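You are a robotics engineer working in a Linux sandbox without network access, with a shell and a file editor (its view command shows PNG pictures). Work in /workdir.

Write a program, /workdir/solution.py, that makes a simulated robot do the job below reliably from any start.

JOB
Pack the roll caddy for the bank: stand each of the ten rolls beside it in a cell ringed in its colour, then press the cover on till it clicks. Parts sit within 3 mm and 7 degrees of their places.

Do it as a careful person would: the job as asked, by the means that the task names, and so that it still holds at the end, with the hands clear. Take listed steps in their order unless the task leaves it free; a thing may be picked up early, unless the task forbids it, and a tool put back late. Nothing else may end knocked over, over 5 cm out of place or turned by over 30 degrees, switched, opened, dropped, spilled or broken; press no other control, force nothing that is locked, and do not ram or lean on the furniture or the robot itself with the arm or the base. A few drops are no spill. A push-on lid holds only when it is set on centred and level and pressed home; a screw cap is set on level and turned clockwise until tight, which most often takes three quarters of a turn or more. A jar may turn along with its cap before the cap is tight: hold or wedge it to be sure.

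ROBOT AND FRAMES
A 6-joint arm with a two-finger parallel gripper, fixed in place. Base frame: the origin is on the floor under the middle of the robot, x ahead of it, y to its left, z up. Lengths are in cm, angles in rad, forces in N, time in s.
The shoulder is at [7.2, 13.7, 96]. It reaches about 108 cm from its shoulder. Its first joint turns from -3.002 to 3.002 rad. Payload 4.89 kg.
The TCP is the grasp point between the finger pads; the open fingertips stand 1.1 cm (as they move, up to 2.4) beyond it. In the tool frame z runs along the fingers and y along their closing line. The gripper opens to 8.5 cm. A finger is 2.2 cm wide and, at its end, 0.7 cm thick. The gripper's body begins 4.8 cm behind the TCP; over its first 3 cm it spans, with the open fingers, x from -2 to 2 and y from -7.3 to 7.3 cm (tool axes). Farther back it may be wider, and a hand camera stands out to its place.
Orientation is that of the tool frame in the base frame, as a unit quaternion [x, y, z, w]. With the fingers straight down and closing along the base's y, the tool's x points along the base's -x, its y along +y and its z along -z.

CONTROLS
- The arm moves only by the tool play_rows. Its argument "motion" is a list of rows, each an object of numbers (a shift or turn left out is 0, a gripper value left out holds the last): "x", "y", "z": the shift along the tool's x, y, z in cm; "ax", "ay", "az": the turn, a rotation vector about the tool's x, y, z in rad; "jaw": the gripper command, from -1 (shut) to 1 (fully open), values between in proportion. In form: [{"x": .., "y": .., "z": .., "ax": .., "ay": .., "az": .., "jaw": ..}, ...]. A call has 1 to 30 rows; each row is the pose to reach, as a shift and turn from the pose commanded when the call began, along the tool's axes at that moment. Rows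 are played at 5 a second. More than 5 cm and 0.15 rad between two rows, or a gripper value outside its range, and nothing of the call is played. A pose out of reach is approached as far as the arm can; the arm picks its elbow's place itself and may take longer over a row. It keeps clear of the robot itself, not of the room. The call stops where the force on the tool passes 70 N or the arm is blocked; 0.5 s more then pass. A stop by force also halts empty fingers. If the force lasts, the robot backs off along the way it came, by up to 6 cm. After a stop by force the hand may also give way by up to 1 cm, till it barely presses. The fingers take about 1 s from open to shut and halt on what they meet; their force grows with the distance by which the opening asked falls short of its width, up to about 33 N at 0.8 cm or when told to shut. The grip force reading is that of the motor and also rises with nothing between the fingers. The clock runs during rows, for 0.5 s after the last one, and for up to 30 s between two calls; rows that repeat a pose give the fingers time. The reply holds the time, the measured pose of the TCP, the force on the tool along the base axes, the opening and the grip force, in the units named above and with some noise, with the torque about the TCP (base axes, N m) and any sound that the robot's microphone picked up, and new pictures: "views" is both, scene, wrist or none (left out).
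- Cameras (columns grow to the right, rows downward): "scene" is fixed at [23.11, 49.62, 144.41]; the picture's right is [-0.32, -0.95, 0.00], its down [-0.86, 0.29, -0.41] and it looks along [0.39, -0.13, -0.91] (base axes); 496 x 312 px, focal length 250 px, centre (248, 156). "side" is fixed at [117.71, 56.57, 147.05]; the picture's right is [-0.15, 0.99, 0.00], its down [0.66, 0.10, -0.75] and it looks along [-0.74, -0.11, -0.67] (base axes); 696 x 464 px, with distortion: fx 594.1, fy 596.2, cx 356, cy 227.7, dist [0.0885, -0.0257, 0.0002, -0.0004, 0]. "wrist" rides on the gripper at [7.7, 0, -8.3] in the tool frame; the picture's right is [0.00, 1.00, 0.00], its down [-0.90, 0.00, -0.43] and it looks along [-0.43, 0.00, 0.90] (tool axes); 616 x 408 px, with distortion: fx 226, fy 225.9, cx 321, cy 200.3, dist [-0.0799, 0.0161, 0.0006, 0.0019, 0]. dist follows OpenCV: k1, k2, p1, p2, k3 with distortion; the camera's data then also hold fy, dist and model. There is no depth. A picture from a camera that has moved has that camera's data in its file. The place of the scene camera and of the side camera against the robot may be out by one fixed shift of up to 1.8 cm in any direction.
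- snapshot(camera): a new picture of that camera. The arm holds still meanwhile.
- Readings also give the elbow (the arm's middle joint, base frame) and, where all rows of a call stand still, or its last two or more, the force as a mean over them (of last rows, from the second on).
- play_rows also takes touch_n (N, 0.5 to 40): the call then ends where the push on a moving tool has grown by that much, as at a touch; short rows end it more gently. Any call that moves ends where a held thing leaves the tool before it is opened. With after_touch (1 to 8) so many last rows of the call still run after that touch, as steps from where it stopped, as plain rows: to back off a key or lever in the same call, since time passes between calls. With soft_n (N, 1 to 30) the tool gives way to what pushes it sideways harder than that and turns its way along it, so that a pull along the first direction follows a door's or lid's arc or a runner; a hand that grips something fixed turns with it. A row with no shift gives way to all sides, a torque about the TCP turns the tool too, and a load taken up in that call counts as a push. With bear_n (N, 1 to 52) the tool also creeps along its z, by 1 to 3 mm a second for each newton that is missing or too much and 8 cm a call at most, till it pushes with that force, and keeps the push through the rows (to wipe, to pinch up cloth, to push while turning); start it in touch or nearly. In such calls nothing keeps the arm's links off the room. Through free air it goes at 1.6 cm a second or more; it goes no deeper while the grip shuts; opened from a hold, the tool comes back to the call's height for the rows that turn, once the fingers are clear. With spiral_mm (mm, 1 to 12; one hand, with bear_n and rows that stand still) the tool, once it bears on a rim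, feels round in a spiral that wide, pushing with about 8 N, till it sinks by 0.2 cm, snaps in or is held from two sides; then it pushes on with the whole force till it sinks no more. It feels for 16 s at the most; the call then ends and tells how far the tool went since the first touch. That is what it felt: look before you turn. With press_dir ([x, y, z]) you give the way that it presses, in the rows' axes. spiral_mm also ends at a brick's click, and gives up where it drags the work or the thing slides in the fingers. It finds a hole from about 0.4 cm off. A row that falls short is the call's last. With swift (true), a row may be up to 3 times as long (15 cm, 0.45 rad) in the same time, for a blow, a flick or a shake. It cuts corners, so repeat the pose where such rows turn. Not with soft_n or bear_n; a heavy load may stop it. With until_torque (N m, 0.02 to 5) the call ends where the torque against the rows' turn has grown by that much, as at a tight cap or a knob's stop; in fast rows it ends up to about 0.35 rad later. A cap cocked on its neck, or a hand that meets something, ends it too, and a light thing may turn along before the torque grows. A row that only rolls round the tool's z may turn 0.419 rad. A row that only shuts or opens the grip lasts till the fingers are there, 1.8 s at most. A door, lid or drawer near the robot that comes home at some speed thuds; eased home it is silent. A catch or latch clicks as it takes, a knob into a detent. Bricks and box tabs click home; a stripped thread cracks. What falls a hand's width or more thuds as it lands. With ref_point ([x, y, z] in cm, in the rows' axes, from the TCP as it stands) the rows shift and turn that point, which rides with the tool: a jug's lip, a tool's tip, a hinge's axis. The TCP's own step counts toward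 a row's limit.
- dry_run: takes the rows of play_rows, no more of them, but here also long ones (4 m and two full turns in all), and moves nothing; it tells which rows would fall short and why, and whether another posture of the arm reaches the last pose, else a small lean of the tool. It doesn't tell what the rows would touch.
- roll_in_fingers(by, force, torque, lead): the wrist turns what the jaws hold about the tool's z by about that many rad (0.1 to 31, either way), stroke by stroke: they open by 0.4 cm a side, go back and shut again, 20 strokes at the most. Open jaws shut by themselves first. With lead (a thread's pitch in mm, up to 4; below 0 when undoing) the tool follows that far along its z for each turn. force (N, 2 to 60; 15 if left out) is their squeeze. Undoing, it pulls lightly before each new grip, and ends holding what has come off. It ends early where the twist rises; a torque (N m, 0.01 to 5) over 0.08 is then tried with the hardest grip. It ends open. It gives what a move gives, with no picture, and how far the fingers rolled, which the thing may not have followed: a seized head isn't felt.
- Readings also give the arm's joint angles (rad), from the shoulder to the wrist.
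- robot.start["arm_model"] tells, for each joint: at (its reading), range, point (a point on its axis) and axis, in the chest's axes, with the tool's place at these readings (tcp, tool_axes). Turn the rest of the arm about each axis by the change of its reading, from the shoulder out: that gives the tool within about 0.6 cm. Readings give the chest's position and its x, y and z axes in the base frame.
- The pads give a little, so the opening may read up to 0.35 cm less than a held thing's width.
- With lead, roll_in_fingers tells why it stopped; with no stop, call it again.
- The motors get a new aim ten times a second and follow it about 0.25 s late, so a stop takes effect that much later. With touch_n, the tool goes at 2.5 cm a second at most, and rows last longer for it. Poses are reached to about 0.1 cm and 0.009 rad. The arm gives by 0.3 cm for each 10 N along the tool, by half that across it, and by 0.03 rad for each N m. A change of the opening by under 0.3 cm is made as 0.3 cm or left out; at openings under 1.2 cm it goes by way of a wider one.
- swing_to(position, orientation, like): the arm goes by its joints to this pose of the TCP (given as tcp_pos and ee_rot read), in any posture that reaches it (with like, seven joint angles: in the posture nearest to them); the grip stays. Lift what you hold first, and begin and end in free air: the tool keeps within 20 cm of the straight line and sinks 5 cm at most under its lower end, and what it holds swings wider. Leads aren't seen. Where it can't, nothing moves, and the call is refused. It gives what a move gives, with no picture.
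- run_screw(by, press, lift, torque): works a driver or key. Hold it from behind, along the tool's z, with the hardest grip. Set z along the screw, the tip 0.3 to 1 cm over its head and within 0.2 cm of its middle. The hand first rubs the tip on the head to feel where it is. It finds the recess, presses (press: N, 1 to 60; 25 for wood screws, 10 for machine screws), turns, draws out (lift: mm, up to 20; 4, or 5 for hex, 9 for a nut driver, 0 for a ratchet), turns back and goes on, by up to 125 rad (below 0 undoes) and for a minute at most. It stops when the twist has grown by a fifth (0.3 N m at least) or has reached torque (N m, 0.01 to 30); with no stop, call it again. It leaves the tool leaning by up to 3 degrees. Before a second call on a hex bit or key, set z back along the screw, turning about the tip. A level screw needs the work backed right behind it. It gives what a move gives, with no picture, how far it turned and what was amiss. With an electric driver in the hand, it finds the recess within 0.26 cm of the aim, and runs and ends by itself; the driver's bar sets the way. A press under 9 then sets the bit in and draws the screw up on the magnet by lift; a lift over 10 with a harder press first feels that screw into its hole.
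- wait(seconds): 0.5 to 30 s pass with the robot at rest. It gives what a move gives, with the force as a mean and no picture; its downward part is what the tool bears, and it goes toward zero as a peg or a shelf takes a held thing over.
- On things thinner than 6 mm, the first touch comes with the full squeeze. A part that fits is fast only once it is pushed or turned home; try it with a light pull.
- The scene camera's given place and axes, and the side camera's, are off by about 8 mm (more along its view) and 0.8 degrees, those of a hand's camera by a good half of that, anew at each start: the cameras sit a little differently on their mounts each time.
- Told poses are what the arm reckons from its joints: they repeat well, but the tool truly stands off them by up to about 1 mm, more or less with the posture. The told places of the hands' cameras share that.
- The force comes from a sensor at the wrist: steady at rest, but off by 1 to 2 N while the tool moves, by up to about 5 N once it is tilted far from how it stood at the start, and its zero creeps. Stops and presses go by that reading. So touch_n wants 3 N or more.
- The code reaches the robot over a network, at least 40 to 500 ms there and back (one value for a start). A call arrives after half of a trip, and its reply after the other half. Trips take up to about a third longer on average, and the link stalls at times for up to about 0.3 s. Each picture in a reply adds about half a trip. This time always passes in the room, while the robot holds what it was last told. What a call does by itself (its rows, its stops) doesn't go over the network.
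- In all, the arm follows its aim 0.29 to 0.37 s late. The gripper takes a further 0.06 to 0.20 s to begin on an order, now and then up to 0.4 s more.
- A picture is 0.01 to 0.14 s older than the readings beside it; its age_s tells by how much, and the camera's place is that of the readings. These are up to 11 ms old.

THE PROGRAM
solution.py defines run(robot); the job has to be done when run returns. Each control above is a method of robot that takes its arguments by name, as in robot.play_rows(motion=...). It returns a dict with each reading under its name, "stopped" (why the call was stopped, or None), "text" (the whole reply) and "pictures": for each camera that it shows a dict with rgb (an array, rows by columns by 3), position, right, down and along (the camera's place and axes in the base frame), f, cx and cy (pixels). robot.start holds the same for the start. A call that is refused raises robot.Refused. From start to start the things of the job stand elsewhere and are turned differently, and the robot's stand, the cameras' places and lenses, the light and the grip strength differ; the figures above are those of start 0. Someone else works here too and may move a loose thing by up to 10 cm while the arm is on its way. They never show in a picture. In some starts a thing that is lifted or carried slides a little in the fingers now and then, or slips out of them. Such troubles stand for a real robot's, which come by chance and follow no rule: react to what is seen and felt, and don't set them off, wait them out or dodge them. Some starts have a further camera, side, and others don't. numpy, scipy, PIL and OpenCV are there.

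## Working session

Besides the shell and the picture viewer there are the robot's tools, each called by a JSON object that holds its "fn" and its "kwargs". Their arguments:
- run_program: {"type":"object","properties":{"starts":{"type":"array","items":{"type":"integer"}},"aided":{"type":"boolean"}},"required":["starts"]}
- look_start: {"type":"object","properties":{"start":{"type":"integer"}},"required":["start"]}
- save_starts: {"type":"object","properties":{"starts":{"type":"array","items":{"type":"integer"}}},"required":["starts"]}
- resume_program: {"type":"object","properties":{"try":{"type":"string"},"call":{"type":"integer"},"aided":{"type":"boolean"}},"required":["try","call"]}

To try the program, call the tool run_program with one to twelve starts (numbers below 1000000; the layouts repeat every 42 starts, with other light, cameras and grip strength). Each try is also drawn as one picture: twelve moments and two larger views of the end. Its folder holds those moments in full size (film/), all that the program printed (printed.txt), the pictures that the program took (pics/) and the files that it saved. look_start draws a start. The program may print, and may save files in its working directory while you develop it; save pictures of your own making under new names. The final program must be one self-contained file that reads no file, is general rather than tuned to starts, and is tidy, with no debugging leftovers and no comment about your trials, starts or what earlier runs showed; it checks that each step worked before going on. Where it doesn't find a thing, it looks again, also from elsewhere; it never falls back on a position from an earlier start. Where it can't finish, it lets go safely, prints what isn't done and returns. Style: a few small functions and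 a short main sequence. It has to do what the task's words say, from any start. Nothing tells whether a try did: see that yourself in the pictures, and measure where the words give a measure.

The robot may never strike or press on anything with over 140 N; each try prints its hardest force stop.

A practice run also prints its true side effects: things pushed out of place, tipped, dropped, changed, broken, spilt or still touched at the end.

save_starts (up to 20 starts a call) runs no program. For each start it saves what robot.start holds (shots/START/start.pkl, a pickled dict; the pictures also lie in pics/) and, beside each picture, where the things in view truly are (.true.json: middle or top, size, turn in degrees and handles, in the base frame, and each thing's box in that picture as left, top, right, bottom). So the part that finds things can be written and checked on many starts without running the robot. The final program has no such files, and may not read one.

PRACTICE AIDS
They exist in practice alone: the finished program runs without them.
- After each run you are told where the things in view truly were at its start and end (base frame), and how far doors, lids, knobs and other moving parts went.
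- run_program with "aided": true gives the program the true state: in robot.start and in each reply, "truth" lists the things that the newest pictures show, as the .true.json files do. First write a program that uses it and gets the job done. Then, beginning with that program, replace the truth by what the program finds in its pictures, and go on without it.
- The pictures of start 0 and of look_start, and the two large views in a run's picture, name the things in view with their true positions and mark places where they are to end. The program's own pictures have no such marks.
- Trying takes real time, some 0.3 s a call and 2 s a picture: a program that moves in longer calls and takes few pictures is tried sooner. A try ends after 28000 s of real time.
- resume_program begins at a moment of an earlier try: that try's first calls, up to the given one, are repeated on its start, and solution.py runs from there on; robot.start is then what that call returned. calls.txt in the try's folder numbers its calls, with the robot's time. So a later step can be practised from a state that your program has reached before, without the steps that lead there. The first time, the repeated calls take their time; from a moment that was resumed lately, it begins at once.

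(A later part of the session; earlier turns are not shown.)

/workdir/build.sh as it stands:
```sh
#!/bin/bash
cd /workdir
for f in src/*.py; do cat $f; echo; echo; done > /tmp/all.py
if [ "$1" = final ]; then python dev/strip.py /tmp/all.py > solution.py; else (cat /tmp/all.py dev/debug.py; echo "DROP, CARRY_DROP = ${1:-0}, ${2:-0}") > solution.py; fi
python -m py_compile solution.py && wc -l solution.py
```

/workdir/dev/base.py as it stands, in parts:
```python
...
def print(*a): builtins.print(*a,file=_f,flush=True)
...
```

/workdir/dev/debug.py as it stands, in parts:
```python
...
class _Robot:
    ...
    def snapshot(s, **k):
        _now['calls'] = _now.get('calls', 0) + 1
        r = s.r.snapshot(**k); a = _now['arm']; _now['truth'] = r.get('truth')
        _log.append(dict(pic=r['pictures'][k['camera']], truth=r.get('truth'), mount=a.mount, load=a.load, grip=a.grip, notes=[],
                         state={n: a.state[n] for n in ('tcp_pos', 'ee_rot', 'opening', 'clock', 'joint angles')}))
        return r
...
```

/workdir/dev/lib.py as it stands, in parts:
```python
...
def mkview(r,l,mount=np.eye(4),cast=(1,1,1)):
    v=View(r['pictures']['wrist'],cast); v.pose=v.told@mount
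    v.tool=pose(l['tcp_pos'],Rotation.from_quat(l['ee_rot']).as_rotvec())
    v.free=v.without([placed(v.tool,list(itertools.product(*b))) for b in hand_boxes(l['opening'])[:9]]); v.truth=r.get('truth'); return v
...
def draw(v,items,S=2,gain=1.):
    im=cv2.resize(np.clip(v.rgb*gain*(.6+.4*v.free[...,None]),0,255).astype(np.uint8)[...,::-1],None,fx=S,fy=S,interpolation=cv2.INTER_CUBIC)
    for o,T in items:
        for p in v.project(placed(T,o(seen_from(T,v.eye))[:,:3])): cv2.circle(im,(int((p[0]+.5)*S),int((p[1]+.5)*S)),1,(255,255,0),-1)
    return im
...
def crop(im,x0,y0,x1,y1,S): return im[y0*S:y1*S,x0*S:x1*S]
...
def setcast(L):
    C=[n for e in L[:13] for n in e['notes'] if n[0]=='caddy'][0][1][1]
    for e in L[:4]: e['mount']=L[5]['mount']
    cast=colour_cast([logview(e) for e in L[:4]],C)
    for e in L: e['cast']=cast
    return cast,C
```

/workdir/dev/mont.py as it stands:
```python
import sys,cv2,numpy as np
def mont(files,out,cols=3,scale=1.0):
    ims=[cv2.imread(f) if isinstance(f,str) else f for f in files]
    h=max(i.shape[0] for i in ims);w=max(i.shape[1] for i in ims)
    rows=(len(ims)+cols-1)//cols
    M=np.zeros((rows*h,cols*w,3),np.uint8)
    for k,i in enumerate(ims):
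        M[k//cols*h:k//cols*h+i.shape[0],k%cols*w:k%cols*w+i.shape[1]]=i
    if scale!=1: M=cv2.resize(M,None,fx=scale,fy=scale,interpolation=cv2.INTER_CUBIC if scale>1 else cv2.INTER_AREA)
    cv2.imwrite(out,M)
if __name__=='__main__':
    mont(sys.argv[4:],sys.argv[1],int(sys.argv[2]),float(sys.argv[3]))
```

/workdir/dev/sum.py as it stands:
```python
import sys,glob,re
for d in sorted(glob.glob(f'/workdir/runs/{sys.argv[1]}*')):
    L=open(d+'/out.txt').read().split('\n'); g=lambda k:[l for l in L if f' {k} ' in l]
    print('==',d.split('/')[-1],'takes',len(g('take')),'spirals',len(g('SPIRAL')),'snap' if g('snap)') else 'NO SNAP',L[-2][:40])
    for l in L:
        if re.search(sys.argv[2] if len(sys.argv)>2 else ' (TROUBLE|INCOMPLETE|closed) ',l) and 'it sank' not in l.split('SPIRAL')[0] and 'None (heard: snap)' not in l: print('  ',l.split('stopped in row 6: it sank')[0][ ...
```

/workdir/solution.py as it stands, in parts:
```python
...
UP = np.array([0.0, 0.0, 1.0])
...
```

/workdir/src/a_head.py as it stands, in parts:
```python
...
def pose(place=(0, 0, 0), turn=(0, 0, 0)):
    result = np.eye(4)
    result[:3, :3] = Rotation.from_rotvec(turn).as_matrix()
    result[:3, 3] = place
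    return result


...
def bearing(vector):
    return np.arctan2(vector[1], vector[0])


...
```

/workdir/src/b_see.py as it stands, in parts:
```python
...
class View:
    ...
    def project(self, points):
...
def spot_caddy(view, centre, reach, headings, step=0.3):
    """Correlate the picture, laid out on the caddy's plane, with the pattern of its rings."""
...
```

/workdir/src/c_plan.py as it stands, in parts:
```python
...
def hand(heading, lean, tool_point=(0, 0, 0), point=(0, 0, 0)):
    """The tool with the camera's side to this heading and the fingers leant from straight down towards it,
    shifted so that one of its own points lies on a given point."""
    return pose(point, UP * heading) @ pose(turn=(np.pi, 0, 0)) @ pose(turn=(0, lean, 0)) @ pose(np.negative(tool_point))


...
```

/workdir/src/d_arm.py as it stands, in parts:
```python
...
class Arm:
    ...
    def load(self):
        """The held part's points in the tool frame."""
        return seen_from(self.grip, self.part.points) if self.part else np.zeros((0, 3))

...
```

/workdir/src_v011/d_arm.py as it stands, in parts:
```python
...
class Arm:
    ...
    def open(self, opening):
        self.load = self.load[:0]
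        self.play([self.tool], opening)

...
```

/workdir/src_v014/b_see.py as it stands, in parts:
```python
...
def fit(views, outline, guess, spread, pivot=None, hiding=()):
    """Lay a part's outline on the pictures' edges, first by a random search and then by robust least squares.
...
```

```bash
cd /workdir && cat > /tmp/over.py <<'E'
import sys; sys.path.insert(0,'/workdir/dev')
from lib import *
ims=[]
for name in ('013_start30','011_start19','014_start162'):
  for g in (1,1.35,1.6):
    L=pickle.load(open(f'/tmp/first_{name}.pkl','rb'))
    for e in L: e['pic']['rgb']=np.clip(e['pic']['rgb']*g,0,255).astype(np.uint8)
    cast,C=setcast(L); o=[]
    for e in L[:4]:
        v=mkview({'pictures':{'wrist':e['pic']}},e['state'])
        sc, guess = spot_caddy(v, C[:3, 3], 14, bearing(C[:3, 0]) + np.radians(np.arange(-8, 9, 2)))
        rough = fit([v], caddy_outline, guess, (0.2, 0.2, 0.8, 0.01, 0.01, 0.02))
        fine = fit([v], ring_outline, rough.pose, (0.05, 0.05, 0.2, 0.01, 0.01, 0.005))
        o.append('%.2f/%.2f/%.2f z%.2f'%(sc,rough.support,fine.support,fine.pose[2,3]))
        if e is L[2]:
            im=draw(v,[(ring_outline,fine.pose)],3); c=v.project(C[:3,3]); x,y=int(np.clip(c[0]-100,0,416)),int(np.clip(c[1]-45,0,290)); ims.append(crop(im,x,y,x+200,y+90,3))
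    print(name,g,o)
mont(ims,'/tmp/v.png',3)
E
python /tmp/over.py
```

```text
013_start30 1 ['0.55/1.00/1.00 z77.86', '0.57/1.00/1.00 z77.85', '0.58/0.96/1.00 z78.27', '0.58/1.00/1.00 z77.92']
013_start30 1.35 ['0.48/0.98/1.00 z77.80', '0.49/0.98/1.00 z77.80', '0.44/0.85/0.97 z78.32', '0.51/0.98/1.00 z77.84']
013_start30 1.6 ['0.42/0.83/0.88 z77.73', '0.43/0.84/0.95 z77.73', '0.35/0.31/0.26 z78.59', '0.44/0.80/0.83 z77.79']
011_start19 1 ['0.83/1.00/1.00 z80.14', '0.81/0.98/1.00 z80.06', '0.80/0.95/1.00 z79.80', '0.82/1.00/1.00 z80.00']
011_start19 1.35 ['0.72/0.90/0.97 z80.04', '0.70/0.90/0.92 z79.95', '0.63/0.79/0.92 z79.73', '0.71/0.91/0.93 z79.87']
011_start19 1.6 ['0.62/0.53/0.63 z79.99', '0.60/0.54/0.60 z79.89', '0.46/0.54/0.65 z79.80', '0.59/0.48/0.58 z79.83']
014_start162 1 ['0.78/0.97/1.00 z80.39', '0.80/0.98/1.00 z80.21', '0.80/0.95/1.00 z79.77', '0.82/0.97/1.00 z80.10']
014_start162 1.35 ['0.64/0.45/0.59 z80.24', '0.66/0.52/0.71 z80.07', '0.50/0.31/0.34 z79.92', '0.67/0.38/0.54 z79.95']
014_start162 1.6 ['0.50/0.24/0.27 z80.47', '0.50/0.26/0.19 z80.43', '0.31/0.16/0.15 z79.24', '0.53/0.25/0.16 z80.92']
```

View /tmp/v.png

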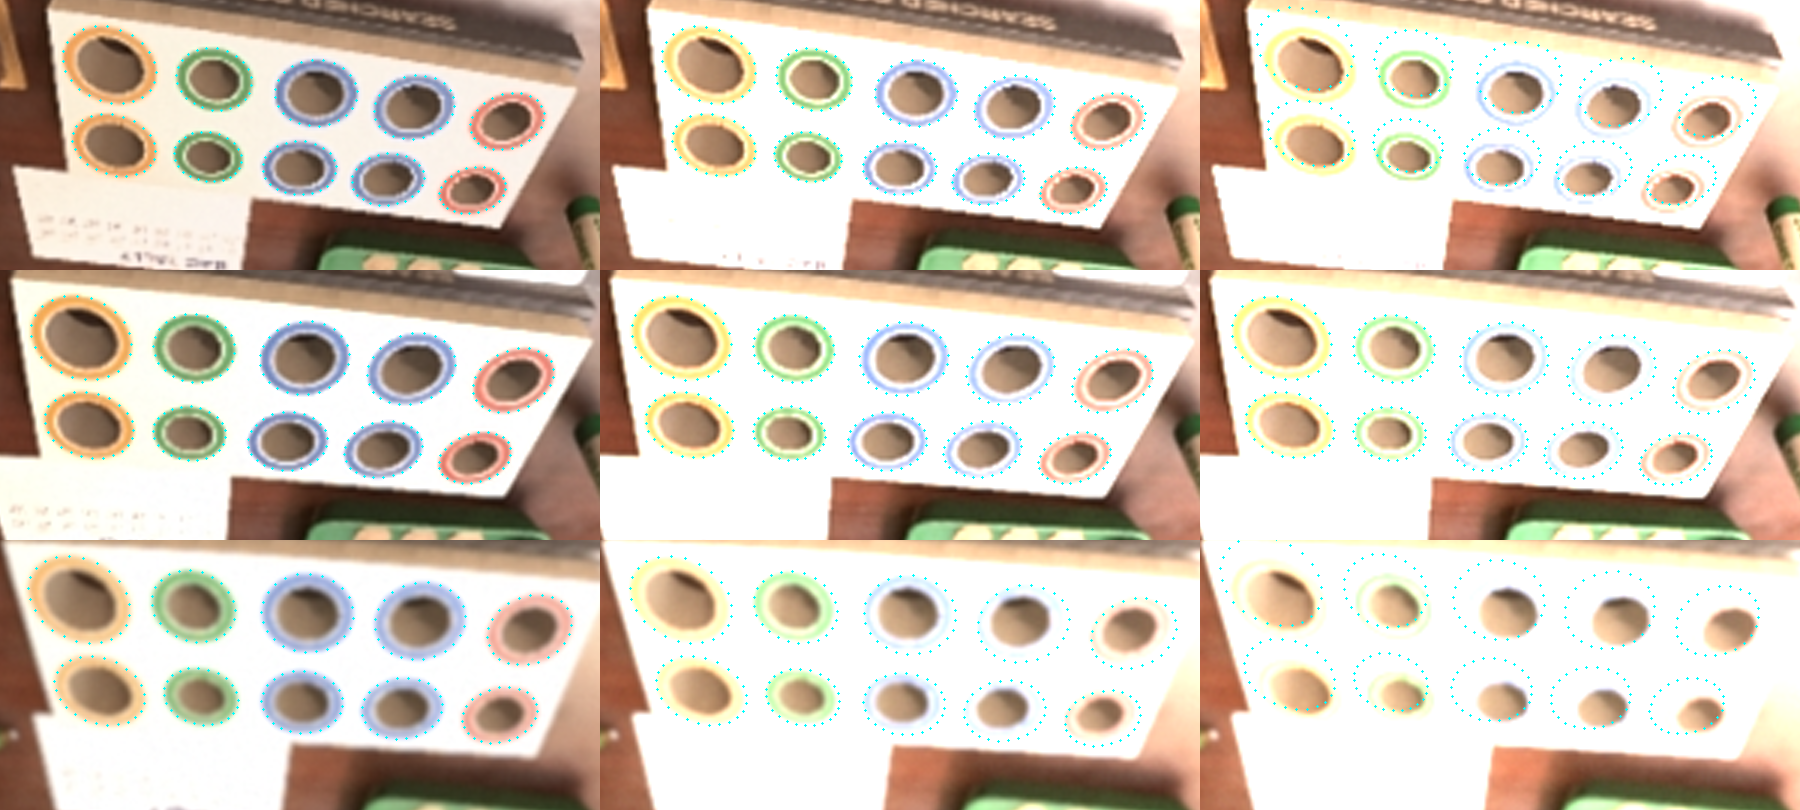

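```bash
cd /workdir && sed -i "s/mount=a.mount, load/mount=a.mount, cast=a.cast, load/" dev/debug.py && ./build.sh
```

```text
1178 solution.py
```

{"fn": "run_program", "kwargs": {"starts": [163,152,104,178,111,121]}}

```text
start 163: the program ran to its end; ended at 547 s after 237 calls; force stops 0; side effects: none; picture: runs/019_start163/film.png
truly, at the start (base frame, cm): roll caddy middle [58.3, 61.0, 77.8], turned -49.0 degrees; red coin roll middle [39.2, 64.8, 79.9], turned 1.0 degrees; red coin roll middle [45.5, 73.0, 79.9], turned -4.0 degrees; blue coin roll middle [70.9, 45.9, 77.5], turned -131.0 degrees; blue coin roll middle [68.0, 42.6, 77.5], turned -131.0 degrees; blue coin roll middle [65.1, 39.3, 77.5], turned -131.0 degrees; blue coin roll middle [62.2, 36.0, 77.5], turned -131.0 degrees; green coin roll middle [39.9, 77.7, 79.4], turned -34.0 degrees; green coin roll middle [51.1, 77.8, 79.4], turned -123.0 degrees; orange coin roll middle [32.4, 72.4, 79.6], turned 13.0 degrees; orange coin roll middle [45.9, 80.3, 79.6], turned -175.0 degrees; caddy cover middle [48.8, 53.6, 80.6], turned -45.0 degrees; roll rest middle [66.6, 40.9, 76.4], turned -41.0 degrees
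truly, at the end (base frame, cm): roll caddy middle [58.3, 61.0, 77.8], turned -49.0 degrees; red coin roll middle [54.6, 68.7, 80.7], turned 2.0 degrees; red coin roll middle [51.4, 66.0, 80.7], turned -3.0 degrees; blue coin roll middle [57.2, 65.5, 80.8], turned 40.0 degrees; blue coin roll middle [56.8, 59.7, 80.8], turned 119.0 degrees; blue coin roll middle [60.0, 62.4, 80.8], turned 0.0 degrees; blue coin roll middle [54.0, 62.8, 80.8], turned 71.0 degrees; green coin roll middle [62.6, 59.4, 80.2], turned -53.0 degrees; green coin roll middle [59.5, 56.6, 80.2], turned -133.0 degrees; orange coin roll middle [62.1, 53.5, 80.4], turned -57.0 degrees; orange coin roll middle [65.2, 56.1, 80.4], turned -155.0 degrees; caddy cover middle [58.3, 61.0, 82.8], turned -50.0 degrees; nickel middle [58.0, 80.6, 76.5], turned -45.0 degrees; nickel middle [59.9, 78.7, 76.5], turned 5.0 degrees; coin tray middle [61.1, 79.6, 77.3], turned -45.0 degrees; nickel middle [61.8, 76.8, 76.5], turned 55.0 degrees
The caddy is packed and its cover has clicked on.

start 152: the program ran to its end; ended at 594 s after 237 calls; force stops 0; side effects: none; picture: runs/019_start152/film.png
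truly, at the start (base frame, cm): roll caddy middle [47.4, 67.5, 77.8], turned -49.0 degrees; red coin roll middle [29.4, 82.2, 79.9], turned -163.0 degrees; red coin roll middle [31.4, 75.4, 79.9], turned -166.0 degrees; blue coin roll middle [60.2, 52.5, 77.5], turned -127.0 degrees; blue coin roll middle [57.5, 49.0, 77.5], turned -127.0 degrees; blue coin roll middle [54.9, 45.4, 77.5], turned -127.0 degrees; blue coin roll middle [52.3, 41.9, 77.5], turned -127.0 degrees; green coin roll middle [22.1, 81.5, 79.4], turned 87.0 degrees; green coin roll middle [36.1, 82.7, 79.4], turned -13.0 degrees; orange coin roll middle [21.6, 69.5, 79.6], turned 6.0 degrees; orange coin roll middle [25.7, 86.9, 79.6], turned -87.0 degrees; caddy cover middle [36.8, 59.1, 80.6], turned -43.0 degrees; roll rest middle [56.2, 47.2, 76.4], turned -37.0 degrees; index card middle [61.1, 69.7, 76.0], turned -45.0 degrees; pen middle [70.7, 59.4, 76.5], turned -25.0 degrees
truly, at the end (base frame, cm): roll caddy middle [47.4, 67.5, 77.8], turned -49.0 degrees; red coin roll middle [40.6, 72.3, 80.7], turned 178.0 degrees; red coin roll middle [43.7, 75.1, 80.7], turned -176.0 degrees; blue coin roll middle [45.9, 66.2, 80.8], turned 120.0 degrees; blue coin roll middle [43.2, 69.2, 80.8], turned 70.0 degrees; blue coin roll middle [49.1, 68.8, 80.8], turned 131.0 degrees; blue coin roll middle [46.4, 71.9, 80.8], turned 71.0 degrees; green coin roll middle [51.7, 65.8, 80.2], turned 68.0 degrees; green coin roll middle [48.5, 63.1, 80.2], turned -22.0 degrees; orange coin roll middle [51.2, 59.9, 80.4], turned 27.0 degrees; orange coin roll middle [54.4, 62.6, 80.4], turned -87.0 degrees; caddy cover middle [47.4, 67.5, 82.8], turned -49.0 degrees; nickel middle [47.3, 84.2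, 76.5], turned -45.0 degrees; nickel middle [49.3, 82.3, 76.5], turned 5.0 degrees; nickel middle [51.2, 80.3, 76.5], turned 55.0 degrees; coin tray middle [50.5, 83.1, 77.3], turned -45.0 degrees
The caddy is packed and its cover has clicked on.

start 104: the program ran to its end; ended at 668 s after 284 calls; force stops 0; side effects: none; picture: runs/019_start104/film.png
truly, at the start (base frame, cm): roll caddy middle [65.7, 63.2, 77.8], turned -46.0 degrees; red coin roll middle [45.2, 73.8, 79.9], turned 8.0 degrees; red coin roll middle [46.9, 66.6, 79.9], turned -12.0 degrees; blue coin roll middle [78.0, 49.2, 77.5], turned -130.0 degrees; blue coin roll middle [75.2, 45.9, 77.5], turned -130.0 degrees; blue coin roll middle [72.4, 42.5, 77.5], turned -130.0 degrees; blue coin roll middle [69.5, 39.1, 77.5], turned -130.0 degrees; green coin roll middle [41.2, 81.8, 79.4], turned 91.0 degrees; green coin roll middle [54.9, 78.1, 79.4], turned -94.0 degrees; orange coin roll middle [38.8, 75.7, 79.6], turned 177.0 degrees; orange coin roll middle [47.5, 81.1, 79.6], turned -78.0 degrees; caddy cover middle [55.4, 54.9, 80.6], turned -52.0 degrees
truly, at the end (base frame, cm): roll caddy middle [65.7, 63.2, 77.8], turned -46.0 degrees; red coin roll middle [61.6, 70.6, 80.7], turned 2.0 degrees; red coin roll middle [58.5, 67.7, 80.7], turned -8.0 degrees; blue coin roll middle [61.3, 64.7, 80.8], turned -36.0 degrees; blue coin roll middle [67.2, 64.6, 80.8], turned 54.0 degrees; blue coin roll middle [64.4, 67.6, 80.8], turned 84.0 degrees; blue coin roll middle [64.1, 61.8, 80.8], turned 13.0 degrees; green coin roll middle [70.1, 61.8, 80.2], turned 65.0 degrees; green coin roll middle [67.1, 58.8, 80.2], turned -110.0 degrees; orange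 coin roll middle [73.0, 58.8, 80.4], turned -160.0 degrees; orange coin roll middle [69.9, 55.8, 80.4], turned -144.0 degrees; caddy cover middle [65.7, 63.2, 82.8], turned -46.0 degrees; nickel middle [65.1, 80.6, 76.5], turned -45.0 degrees; nickel middle [67.0, 78.7, 76.5], turned 5.0 degrees; nickel middle [67.0, 82.6, 76.5], turned 105.0 degrees; coin tray middle [68.2, 79.5, 77.3], turned -45.0 degrees
The caddy is packed and its cover has clicked on.

start 178: the program ran to its end; ended at 626 s after 235 calls; force stops 0; side effects: none; picture: runs/019_start178/film.png
truly, at the start (base frame, cm): roll caddy middle [51.8, 57.4, 77.8], turned -45.0 degrees; red coin roll middle [30.3, 66.7, 79.9], turned -29.0 degrees; red coin roll middle [35.0, 65.4, 79.9], turned -13.0 degrees; blue coin roll middle [64.8, 43.4, 77.5], turned -140.0 degrees; blue coin roll middle [61.4, 40.5, 77.5], turned -140.0 degrees; blue coin roll middle [58.1, 37.7, 77.5], turned -140.0 degrees; blue coin roll middle [54.7, 34.8, 77.5], turned -140.0 degrees; green coin roll middle [27.4, 57.9, 79.4], turned -142.0 degrees; green coin roll middle [40.1, 73.4, 79.4], turned -104.0 degrees; orange coin roll middle [31.5, 61.0, 79.6], turned -44.0 degrees; orange coin roll middle [31.9, 73.7, 79.6], turned -153.0 degrees; caddy cover middle [41.8, 48.0, 80.6], turned -34.0 degrees
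truly, at the end (base frame, cm): roll caddy middle [51.8, 57.4, 77.8], turned -45.0 degrees; red coin roll middle [44.5, 61.8, 80.7], turned -45.0 degrees; red coin roll middle [47.5, 64.8, 80.7], turned 2.0 degrees; blue coin roll middle [47.4, 58.9, 80.8], turned -36.0 degrees; blue coin roll middle [50.4, 61.9, 80.8], turned -45.0 degrees; blue coin roll middle [50.3, 55.9, 80.8], turned 15.0 degrees; blue coin roll middle [53.2, 58.9, 80.8], turned 15.0 degrees; green coin roll middle [56.1, 56.0, 80.2], turned -167.0 degrees; green coin roll middle [53.3, 53.0, 80.2], turned -129.0 degrees; orange coin roll middle [56.1, 50.1, 80.4], turned -109.0 degrees; orange coin roll middle [59.1, 53.1, 80.4], turned -128.0 degrees; caddy cover middle [51.8, 57.4, 82.8], turned -45.0 degrees; nickel middle [50.9, 73.5, 76.5], turned -45.0 degrees; nickel middle [52.8, 71.6, 76.5], turned 5.0 degrees; nickel middle [52.9, 75.5, 76.5], turned 105.0 degrees; coin tray middle [54.1, 72.5, 77.3], turned -45.0 degrees
The caddy is packed and its cover has clicked on.

start 111: the program ran to its end; ended at 632 s after 250 calls; force stops 0; side effects: none; picture: runs/019_start111/film.png
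truly, at the start (base frame, cm): roll caddy middle [48.2, 61.0, 77.8], turned -45.0 degrees; red coin roll middle [25.0, 74.0, 79.9], turned -97.0 degrees; red coin roll middle [32.5, 65.7, 79.9], turned 73.0 degrees; blue coin roll middle [58.3, 45.8, 77.5], turned -127.0 degrees; blue coin roll middle [55.6, 42.3, 77.5], turned -127.0 degrees; blue coin roll middle [52.9, 38.9, 77.5], turned -127.0 degrees; blue coin roll middle [50.2, 35.4, 77.5], turned -127.0 degrees; green coin roll middle [16.7, 71.1, 79.4], turned -79.0 degrees; green coin roll middle [32.1, 72.6, 79.4], turned -93.0 degrees; orange coin roll middle [28.3, 68.6, 79.6], turned 134.0 degrees; orange coin roll middle [36.0, 78.1, 79.6], turned 18.0 degrees; caddy cover middle [39.0, 51.8, 80.6], turned -45.0 degrees; roll rest middle [54.2, 40.6, 76.4], turned -37.0 degrees
truly, at the end (base frame, cm): roll caddy middle [48.2, 61.0, 77.8], turned -45.0 degrees; red coin roll middle [41.0, 65.2, 80.7], turned -111.0 degrees; red coin roll middle [43.8, 68.3, 80.7], turned 68.0 degrees; blue coin roll middle [43.9, 62.4, 80.8], turned -35.0 degrees; blue coin roll middle [46.7, 59.5, 80.8], turned 15.0 degrees; blue coin roll middle [49.7, 62.4, 80.8], turned 145.0 degrees; blue coin roll middle [46.8, 65.3, 80.8], turned 75.0 degrees; green coin roll middle [52.7, 59.5, 80.2], turned -104.0 degrees; green coin roll middle [49.7, 56.7, 80.2], turned -111.0 degrees; orange coin roll middle [55.6, 56.7, 80.4], turned 50.0 degrees; orange coin roll middle [52.5, 53.6, 80.4], turned -47.0 degrees; caddy cover middle [48.2, 61.0, 82.8], turned -45.0 degrees; nickel middle [47.4, 77.1, 76.5], turned -45.0 degrees; nickel middle [49.3, 75.2, 76.5], turned 5.0 degrees; coin tray middle [50.6, 76.0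, 77.3], turned -45.0 degrees; nickel middle [51.2, 73.3, 76.5], turned 55.0 degrees
Looking again: the red roll slipped out of the fingers.
The caddy is packed and its cover has clicked on.

start 121: the program ran to its end; ended at 522 s after 238 calls; force stops 0; side effects: none; picture: runs/019_start121/film.png
truly, at the start (base frame, cm): roll caddy middle [58.3, 61.0, 77.8], turned -49.0 degrees; red coin roll middle [39.2, 64.7, 79.9], turned 1.0 degrees; red coin roll middle [45.6, 73.0, 79.9], turned -4.0 degrees; blue coin roll middle [70.9, 45.9, 77.5], turned -131.0 degrees; blue coin roll middle [68.0, 42.6, 77.5], turned -131.0 degrees; blue coin roll middle [65.1, 39.3, 77.5], turned -131.0 degrees; blue coin roll middle [62.2, 35.9, 77.5], turned -131.0 degrees; green coin roll middle [39.9, 77.6, 79.4], turned -34.0 degrees; green coin roll middle [51.2, 77.8, 79.4], turned -123.0 degrees; orange coin roll middle [32.4, 72.3, 79.6], turned 13.0 degrees; orange coin roll middle [46.0, 80.3, 79.6], turned -175.0 degrees; caddy cover middle [48.8, 53.6, 80.6], turned -45.0 degrees
truly, at the end (base frame, cm): roll caddy middle [58.3, 61.0, 77.8], turned -49.0 degrees; red coin roll middle [54.6, 68.6, 80.7], turned 2.0 degrees; red coin roll middle [51.5, 65.9, 80.7], turned -3.0 degrees; blue coin roll middle [57.3, 65.5, 80.8], turned 40.0 degrees; blue coin roll middle [56.7, 59.6, 80.8], turned 120.0 degrees; blue coin roll middle [60.0, 62.3, 80.8], turned 0.0 degrees; blue coin roll middle [54.1, 62.8, 80.8], turned 70.0 degrees; green coin roll middle [62.7, 59.2, 80.2], turned -53.0 degrees; green coin roll middle [59.5, 56.5, 80.2], turned -133.0 degrees; orange coin roll middle [62.1, 53.4, 80.4], turned -57.0 degrees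; orange coin roll middle [65.3, 56.1, 80.4], turned -145.0 degrees; caddy cover middle [58.3, 61.0, 82.8], turned -50.0 degrees; nickel middle [58.0, 80.6, 76.5], turned -45.0 degrees; nickel middle [59.9, 78.7, 76.5], turned 5.0 degrees; coin tray middle [61.2, 79.5, 77.3], turned -45.0 degrees; nickel middle [61.8, 76.8, 76.5], turned 55.0 degrees
The caddy is packed and its cover has clicked on.
```

```bash
cd /workdir; python dev/sum.py 019 ' (TROUBLE|INCOMPLETE|closed|press|SPIRAL) '; for d in runs/019*; do echo $d cover $(grep -o ' cover S[0-9.]*' $d/out.txt | cut -c9- | sort | sed -n '1p;$p') caddy $(grep -o ' caddy S[0-9.]*' $d/out.txt | cut -c9- | sort | sed -n '1,2p') lineup $(grep -o ' lineup S[0-9.]*' $d/out.txt | cut -c10- | sort | sed -n '1,2p') take $(grep ' take ' $d/out.txt | grep -o ' S[0-9.]*' | sort | head -2); done; grep -E 'take|grip|lineup' runs/019_start104/out.txt | cut -c1-140 | sed -n '28,90p'
```

```text
== 019_start104 takes 13 spirals 0 snap 667 v69 c284 END 781.76
   624 v64 c262 closed [ -1.27 -13.16  -2.2 ] [0. 0. 1.]
   655 v66 c275 press 27 [65.62 63.07 88.  ] (-3.00 -1.60 23.90) True
   667 v69 c284 closed [-0.   -0.02  0.  ] [0. 0. 1.]
== 019_start111 takes 12 spirals 0 snap 631 v65 c250 END 697.96
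   251 v27 c97 TROUBLE the red roll slipped out of the fingers
   584 v60 c229 closed [ -0.02 -12.97  -2.2 ] [0. 0. 1.]
   617 v62 c241 press 27 [48.24 60.99 87.9 ] (-3.20 -0.40 23.10) True
   631 v65 c250 closed [-0.02 -0.01  0.  ] [0. 0. 1.]
== 019_start121 takes 11 spirals 0 snap 522 v61 c238 END 610.68
   484 v56 c217 closed [ -0.61 -12.05  -2.2 ] [0. 0. 1.]
   511 v58 c229 press 27 [58.23 60.95 87.93] (-6.10 -5.40 23.80) True
   522 v61 c238 closed [-0.02 -0.    0.  ] [0. 0. 1.]
== 019_start152 takes 11 spirals 0 snap 594 v61 c237 END 670.27
   549 v56 c216 closed [ -0.51 -13.45  -2.2 ] [0. 0. 1.]
   580 v58 c228 press 27 [47.46 67.53 87.83] (-3.30 -6.30 25.70) True
   594 v61 c237 closed [-0.02  0.01  0.  ] [0. 0. 1.]
== 019_start163 takes 11 spirals 0 snap 547 v61 c237 END 627.91
   506 v56 c216 closed [ -0.59 -12.09  -2.2 ] [0. 0. 1.]
   534 v58 c228 press 27 [58.3  61.04 87.95] (-3.50 -4.90 24.30) True
   547 v61 c237 closed [-0.02  0.01  0.  ] [0. 0. 1.]
== 019_start178 takes 11 spirals 0 snap 625 v61 c235 END 696.47
   576 v56 c214 closed [ -0.4  -13.65  -2.2 ] [0. 0. 1.]
   610 v58 c226 press 27 [51.71 57.38 87.9 ] (-4.40 -4.90 23.80) True
   625 v61 c235 closed [-0.01  0.02  0.  ] [0. 0. 1.]
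runs/019_start104 cover 0.81 0.92 caddy 0.87 0.88 lineup 0.93 0.95 take S0.71 S0.73
runs/019_start111 cover 0.80 0.86 caddy 0.89 0.89 lineup 0.88 0.93 take S0.72 S0.76
runs/019_start121 cover 0.78 0.87 caddy 0.90 0.91 lineup 0.82 0.95 take S0.65 S0.78
runs/019_start152 cover 0.78 0.90 caddy 0.79 0.80 lineup 0.90 0.91 take S0.66 S0.72
runs/019_start163 cover 0.75 0.86 caddy 0.82 0.82 lineup 0.80 0.89 take S0.69 S0.73
runs/019_start178 cover 0.82 0.86 caddy 0.81 0.84 lineup 0.84 0.92 take S0.66 S0.68
327 v38 c140 lineup S0.97[65.73 63.17 79.59] [65.77 63.12 79.57]
360 v42 c154 take blue roll S0.86[72.39 42.48 77.46] [72.37 42.43 77.5 ]
370 v42 c158 gripped 2.21 29.20 (-0.30 0.80 -0.20)
380 v43 c162 grip blue roll S0.68[64.48 67.49 90.38] S0.83[64.47 67.39 90.39] [64.49 67.54 90.45]
380 v43 c162 lineup S0.95[65.68 63.18 79.58] [65.77 63.1  79.57]
413 v47 c176 take blue roll S0.93[78.07 49.25 77.49] [78.06 49.14 77.51]
423 v47 c180 gripped 2.21 28.40 (-0.30 0.10 1.10)
469 v51 c198 take blue roll S0.97[45.9  76.14 77.06] [45.95 76.14 77.03]
479 v51 c202 gripped 2.21 28.60 (1.00 -1.00 0.70)
492 v52 c207 grip blue roll S0.74[61.44 64.62 90.46] S0.82[61.3  64.73 90.59] [61.41 64.57 90.47]
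492 v52 c207 lineup S0.99[65.73 63.19 79.61] [65.78 63.11 79.57]
525 v56 c220 take blue roll S0.97[75.25 45.88 77.49] [75.22 45.78 77.51]
534 v56 c224 gripped 2.21 28.90 (0.20 0.40 0.80)
581 v60 c242 take blue roll S0.95[45.96 76.13 77.06] [46.01 76.16 77.03]
591 v60 c246 gripped 2.21 28.30 (0.60 -0.40 0.80)
601 v61 c250 grip blue roll S0.92[67.28 64.45 90.41] S0.92[67.28 64.45 90.41] [67.3  64.45 90.41]
601 v61 c250 lineup S1.00[65.73 63.19 79.57] [65.79 63.12 79.57]
632 v65 c264 take cover S0.81[55.37 54.9  75.97] [55.39 54.91 75.97]
638 v65 c267 gripped 5.98 28.30 (0.40 1.00 0.50)
642 v66 c270 grip cover S0.84[65.87 63.07 86.45] S0.86[65.87 63.07 86.45] [65.83 63.09 86.44]
642 v66 c270 lineup S0.93[65.75 63.17 79.58] [65.76 63.1  79.57]
```

View /workdir/runs/019_start163/film.png

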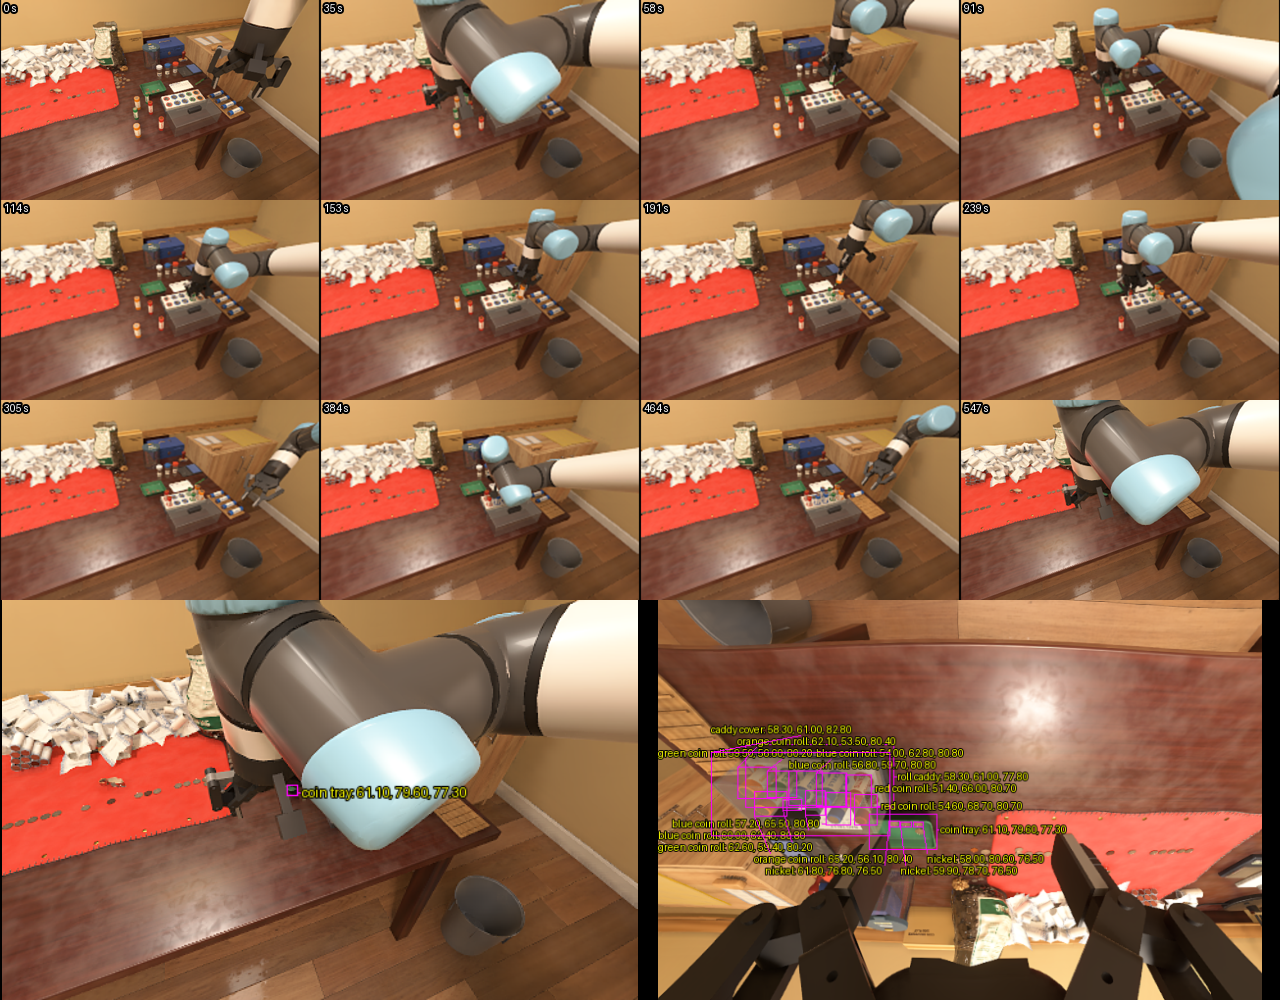

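```bash
cd /workdir && cat > dev/strip.py <<'E'
import re,sys
s=''.join(l for l in open(sys.argv[1]) if not re.match(r'\s*note\(',l))
print(re.sub(r'\n{4,}','\n\n\n',s).rstrip())
E
wc -l src/*; ./build.sh final; awk 'length>120{print FILENAME": "FNR": "length}' solution.py; python - <<'E'
import ast,collections,re
s=open('/workdir/solution.py').read(); t=ast.parse(s)
names=set()
for n in ast.walk(t):
    if isinstance(n,(ast.FunctionDef,ast.ClassDef)): names.add(n.name)
    if isinstance(n,ast.Name) and isinstance(n.ctx,ast.Store): names.add(n.id)
    if isinstance(n,ast.arg): names.add(n.arg)
    if isinstance(n,ast.alias): names.add(n.asname or n.name)
print([n for n in names if len(re.findall(r'\b'+n+r'\b',s))<2])
for f in ast.walk(t):
    if isinstance(f,ast.FunctionDef):
        st={n.id for n in ast.walk(f) if isinstance(n,ast.Name) and isinstance(n.ctx,ast.Store)}|{a.arg for a in f.args.args}
        ld={n.id for n in ast.walk(f) if isinstance(n,ast.Name) and isinstance(n.ctx,ast.Load)}
        if st-ld-{'_','self'}: print(f.name,st-ld-{'_','self'})
print(sorted([(f.end_lineno-f.lineno+1,f.name) for f in ast.walk(t) if isinstance(f,ast.FunctionDef)])[-8:])
E
```

```text
  118 src/a_head.py
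  353 src/b_see.py
  183 src/c_plan.py
  121 src/d_arm.py
  332 src/e_job.py
 1107 total
1098 solution.py
solution.py: 486: 121
['run']
ring_outline {'eye'}
[(19, 'plan_moving'), (19, 'play'), (21, 'survey'), (22, 'find_caddy'), (22, 'roll_likeness'), (23, 'spot_cover'), (25, 'calibrate'), (35, 'fit')]
```

```bash
cd /workdir && python - <<'E'
p='src/c_plan.py'; s=open(p).read()
s=s.replace("""    return pose(point, UP * heading) @ pose(turn=(np.pi, 0, 0)) @ pose(turn=(0, lean, 0)) @ pose(np.negative(tool_point))
""","""    downward = pose(point, UP * heading) @ pose(turn=(np.pi, 0, 0))
    return downward @ pose(turn=(0, lean, 0)) @ pose(np.negative(tool_point))
""")
open(p,'w').write(s)
E
./build.sh final; awk 'length>120{print FILENAME": "FNR": "length}' solution.py; grep -n "note\|open(\|pickle" solution.py; cp solution.py final_v1.py
```

```text
1099 solution.py
```

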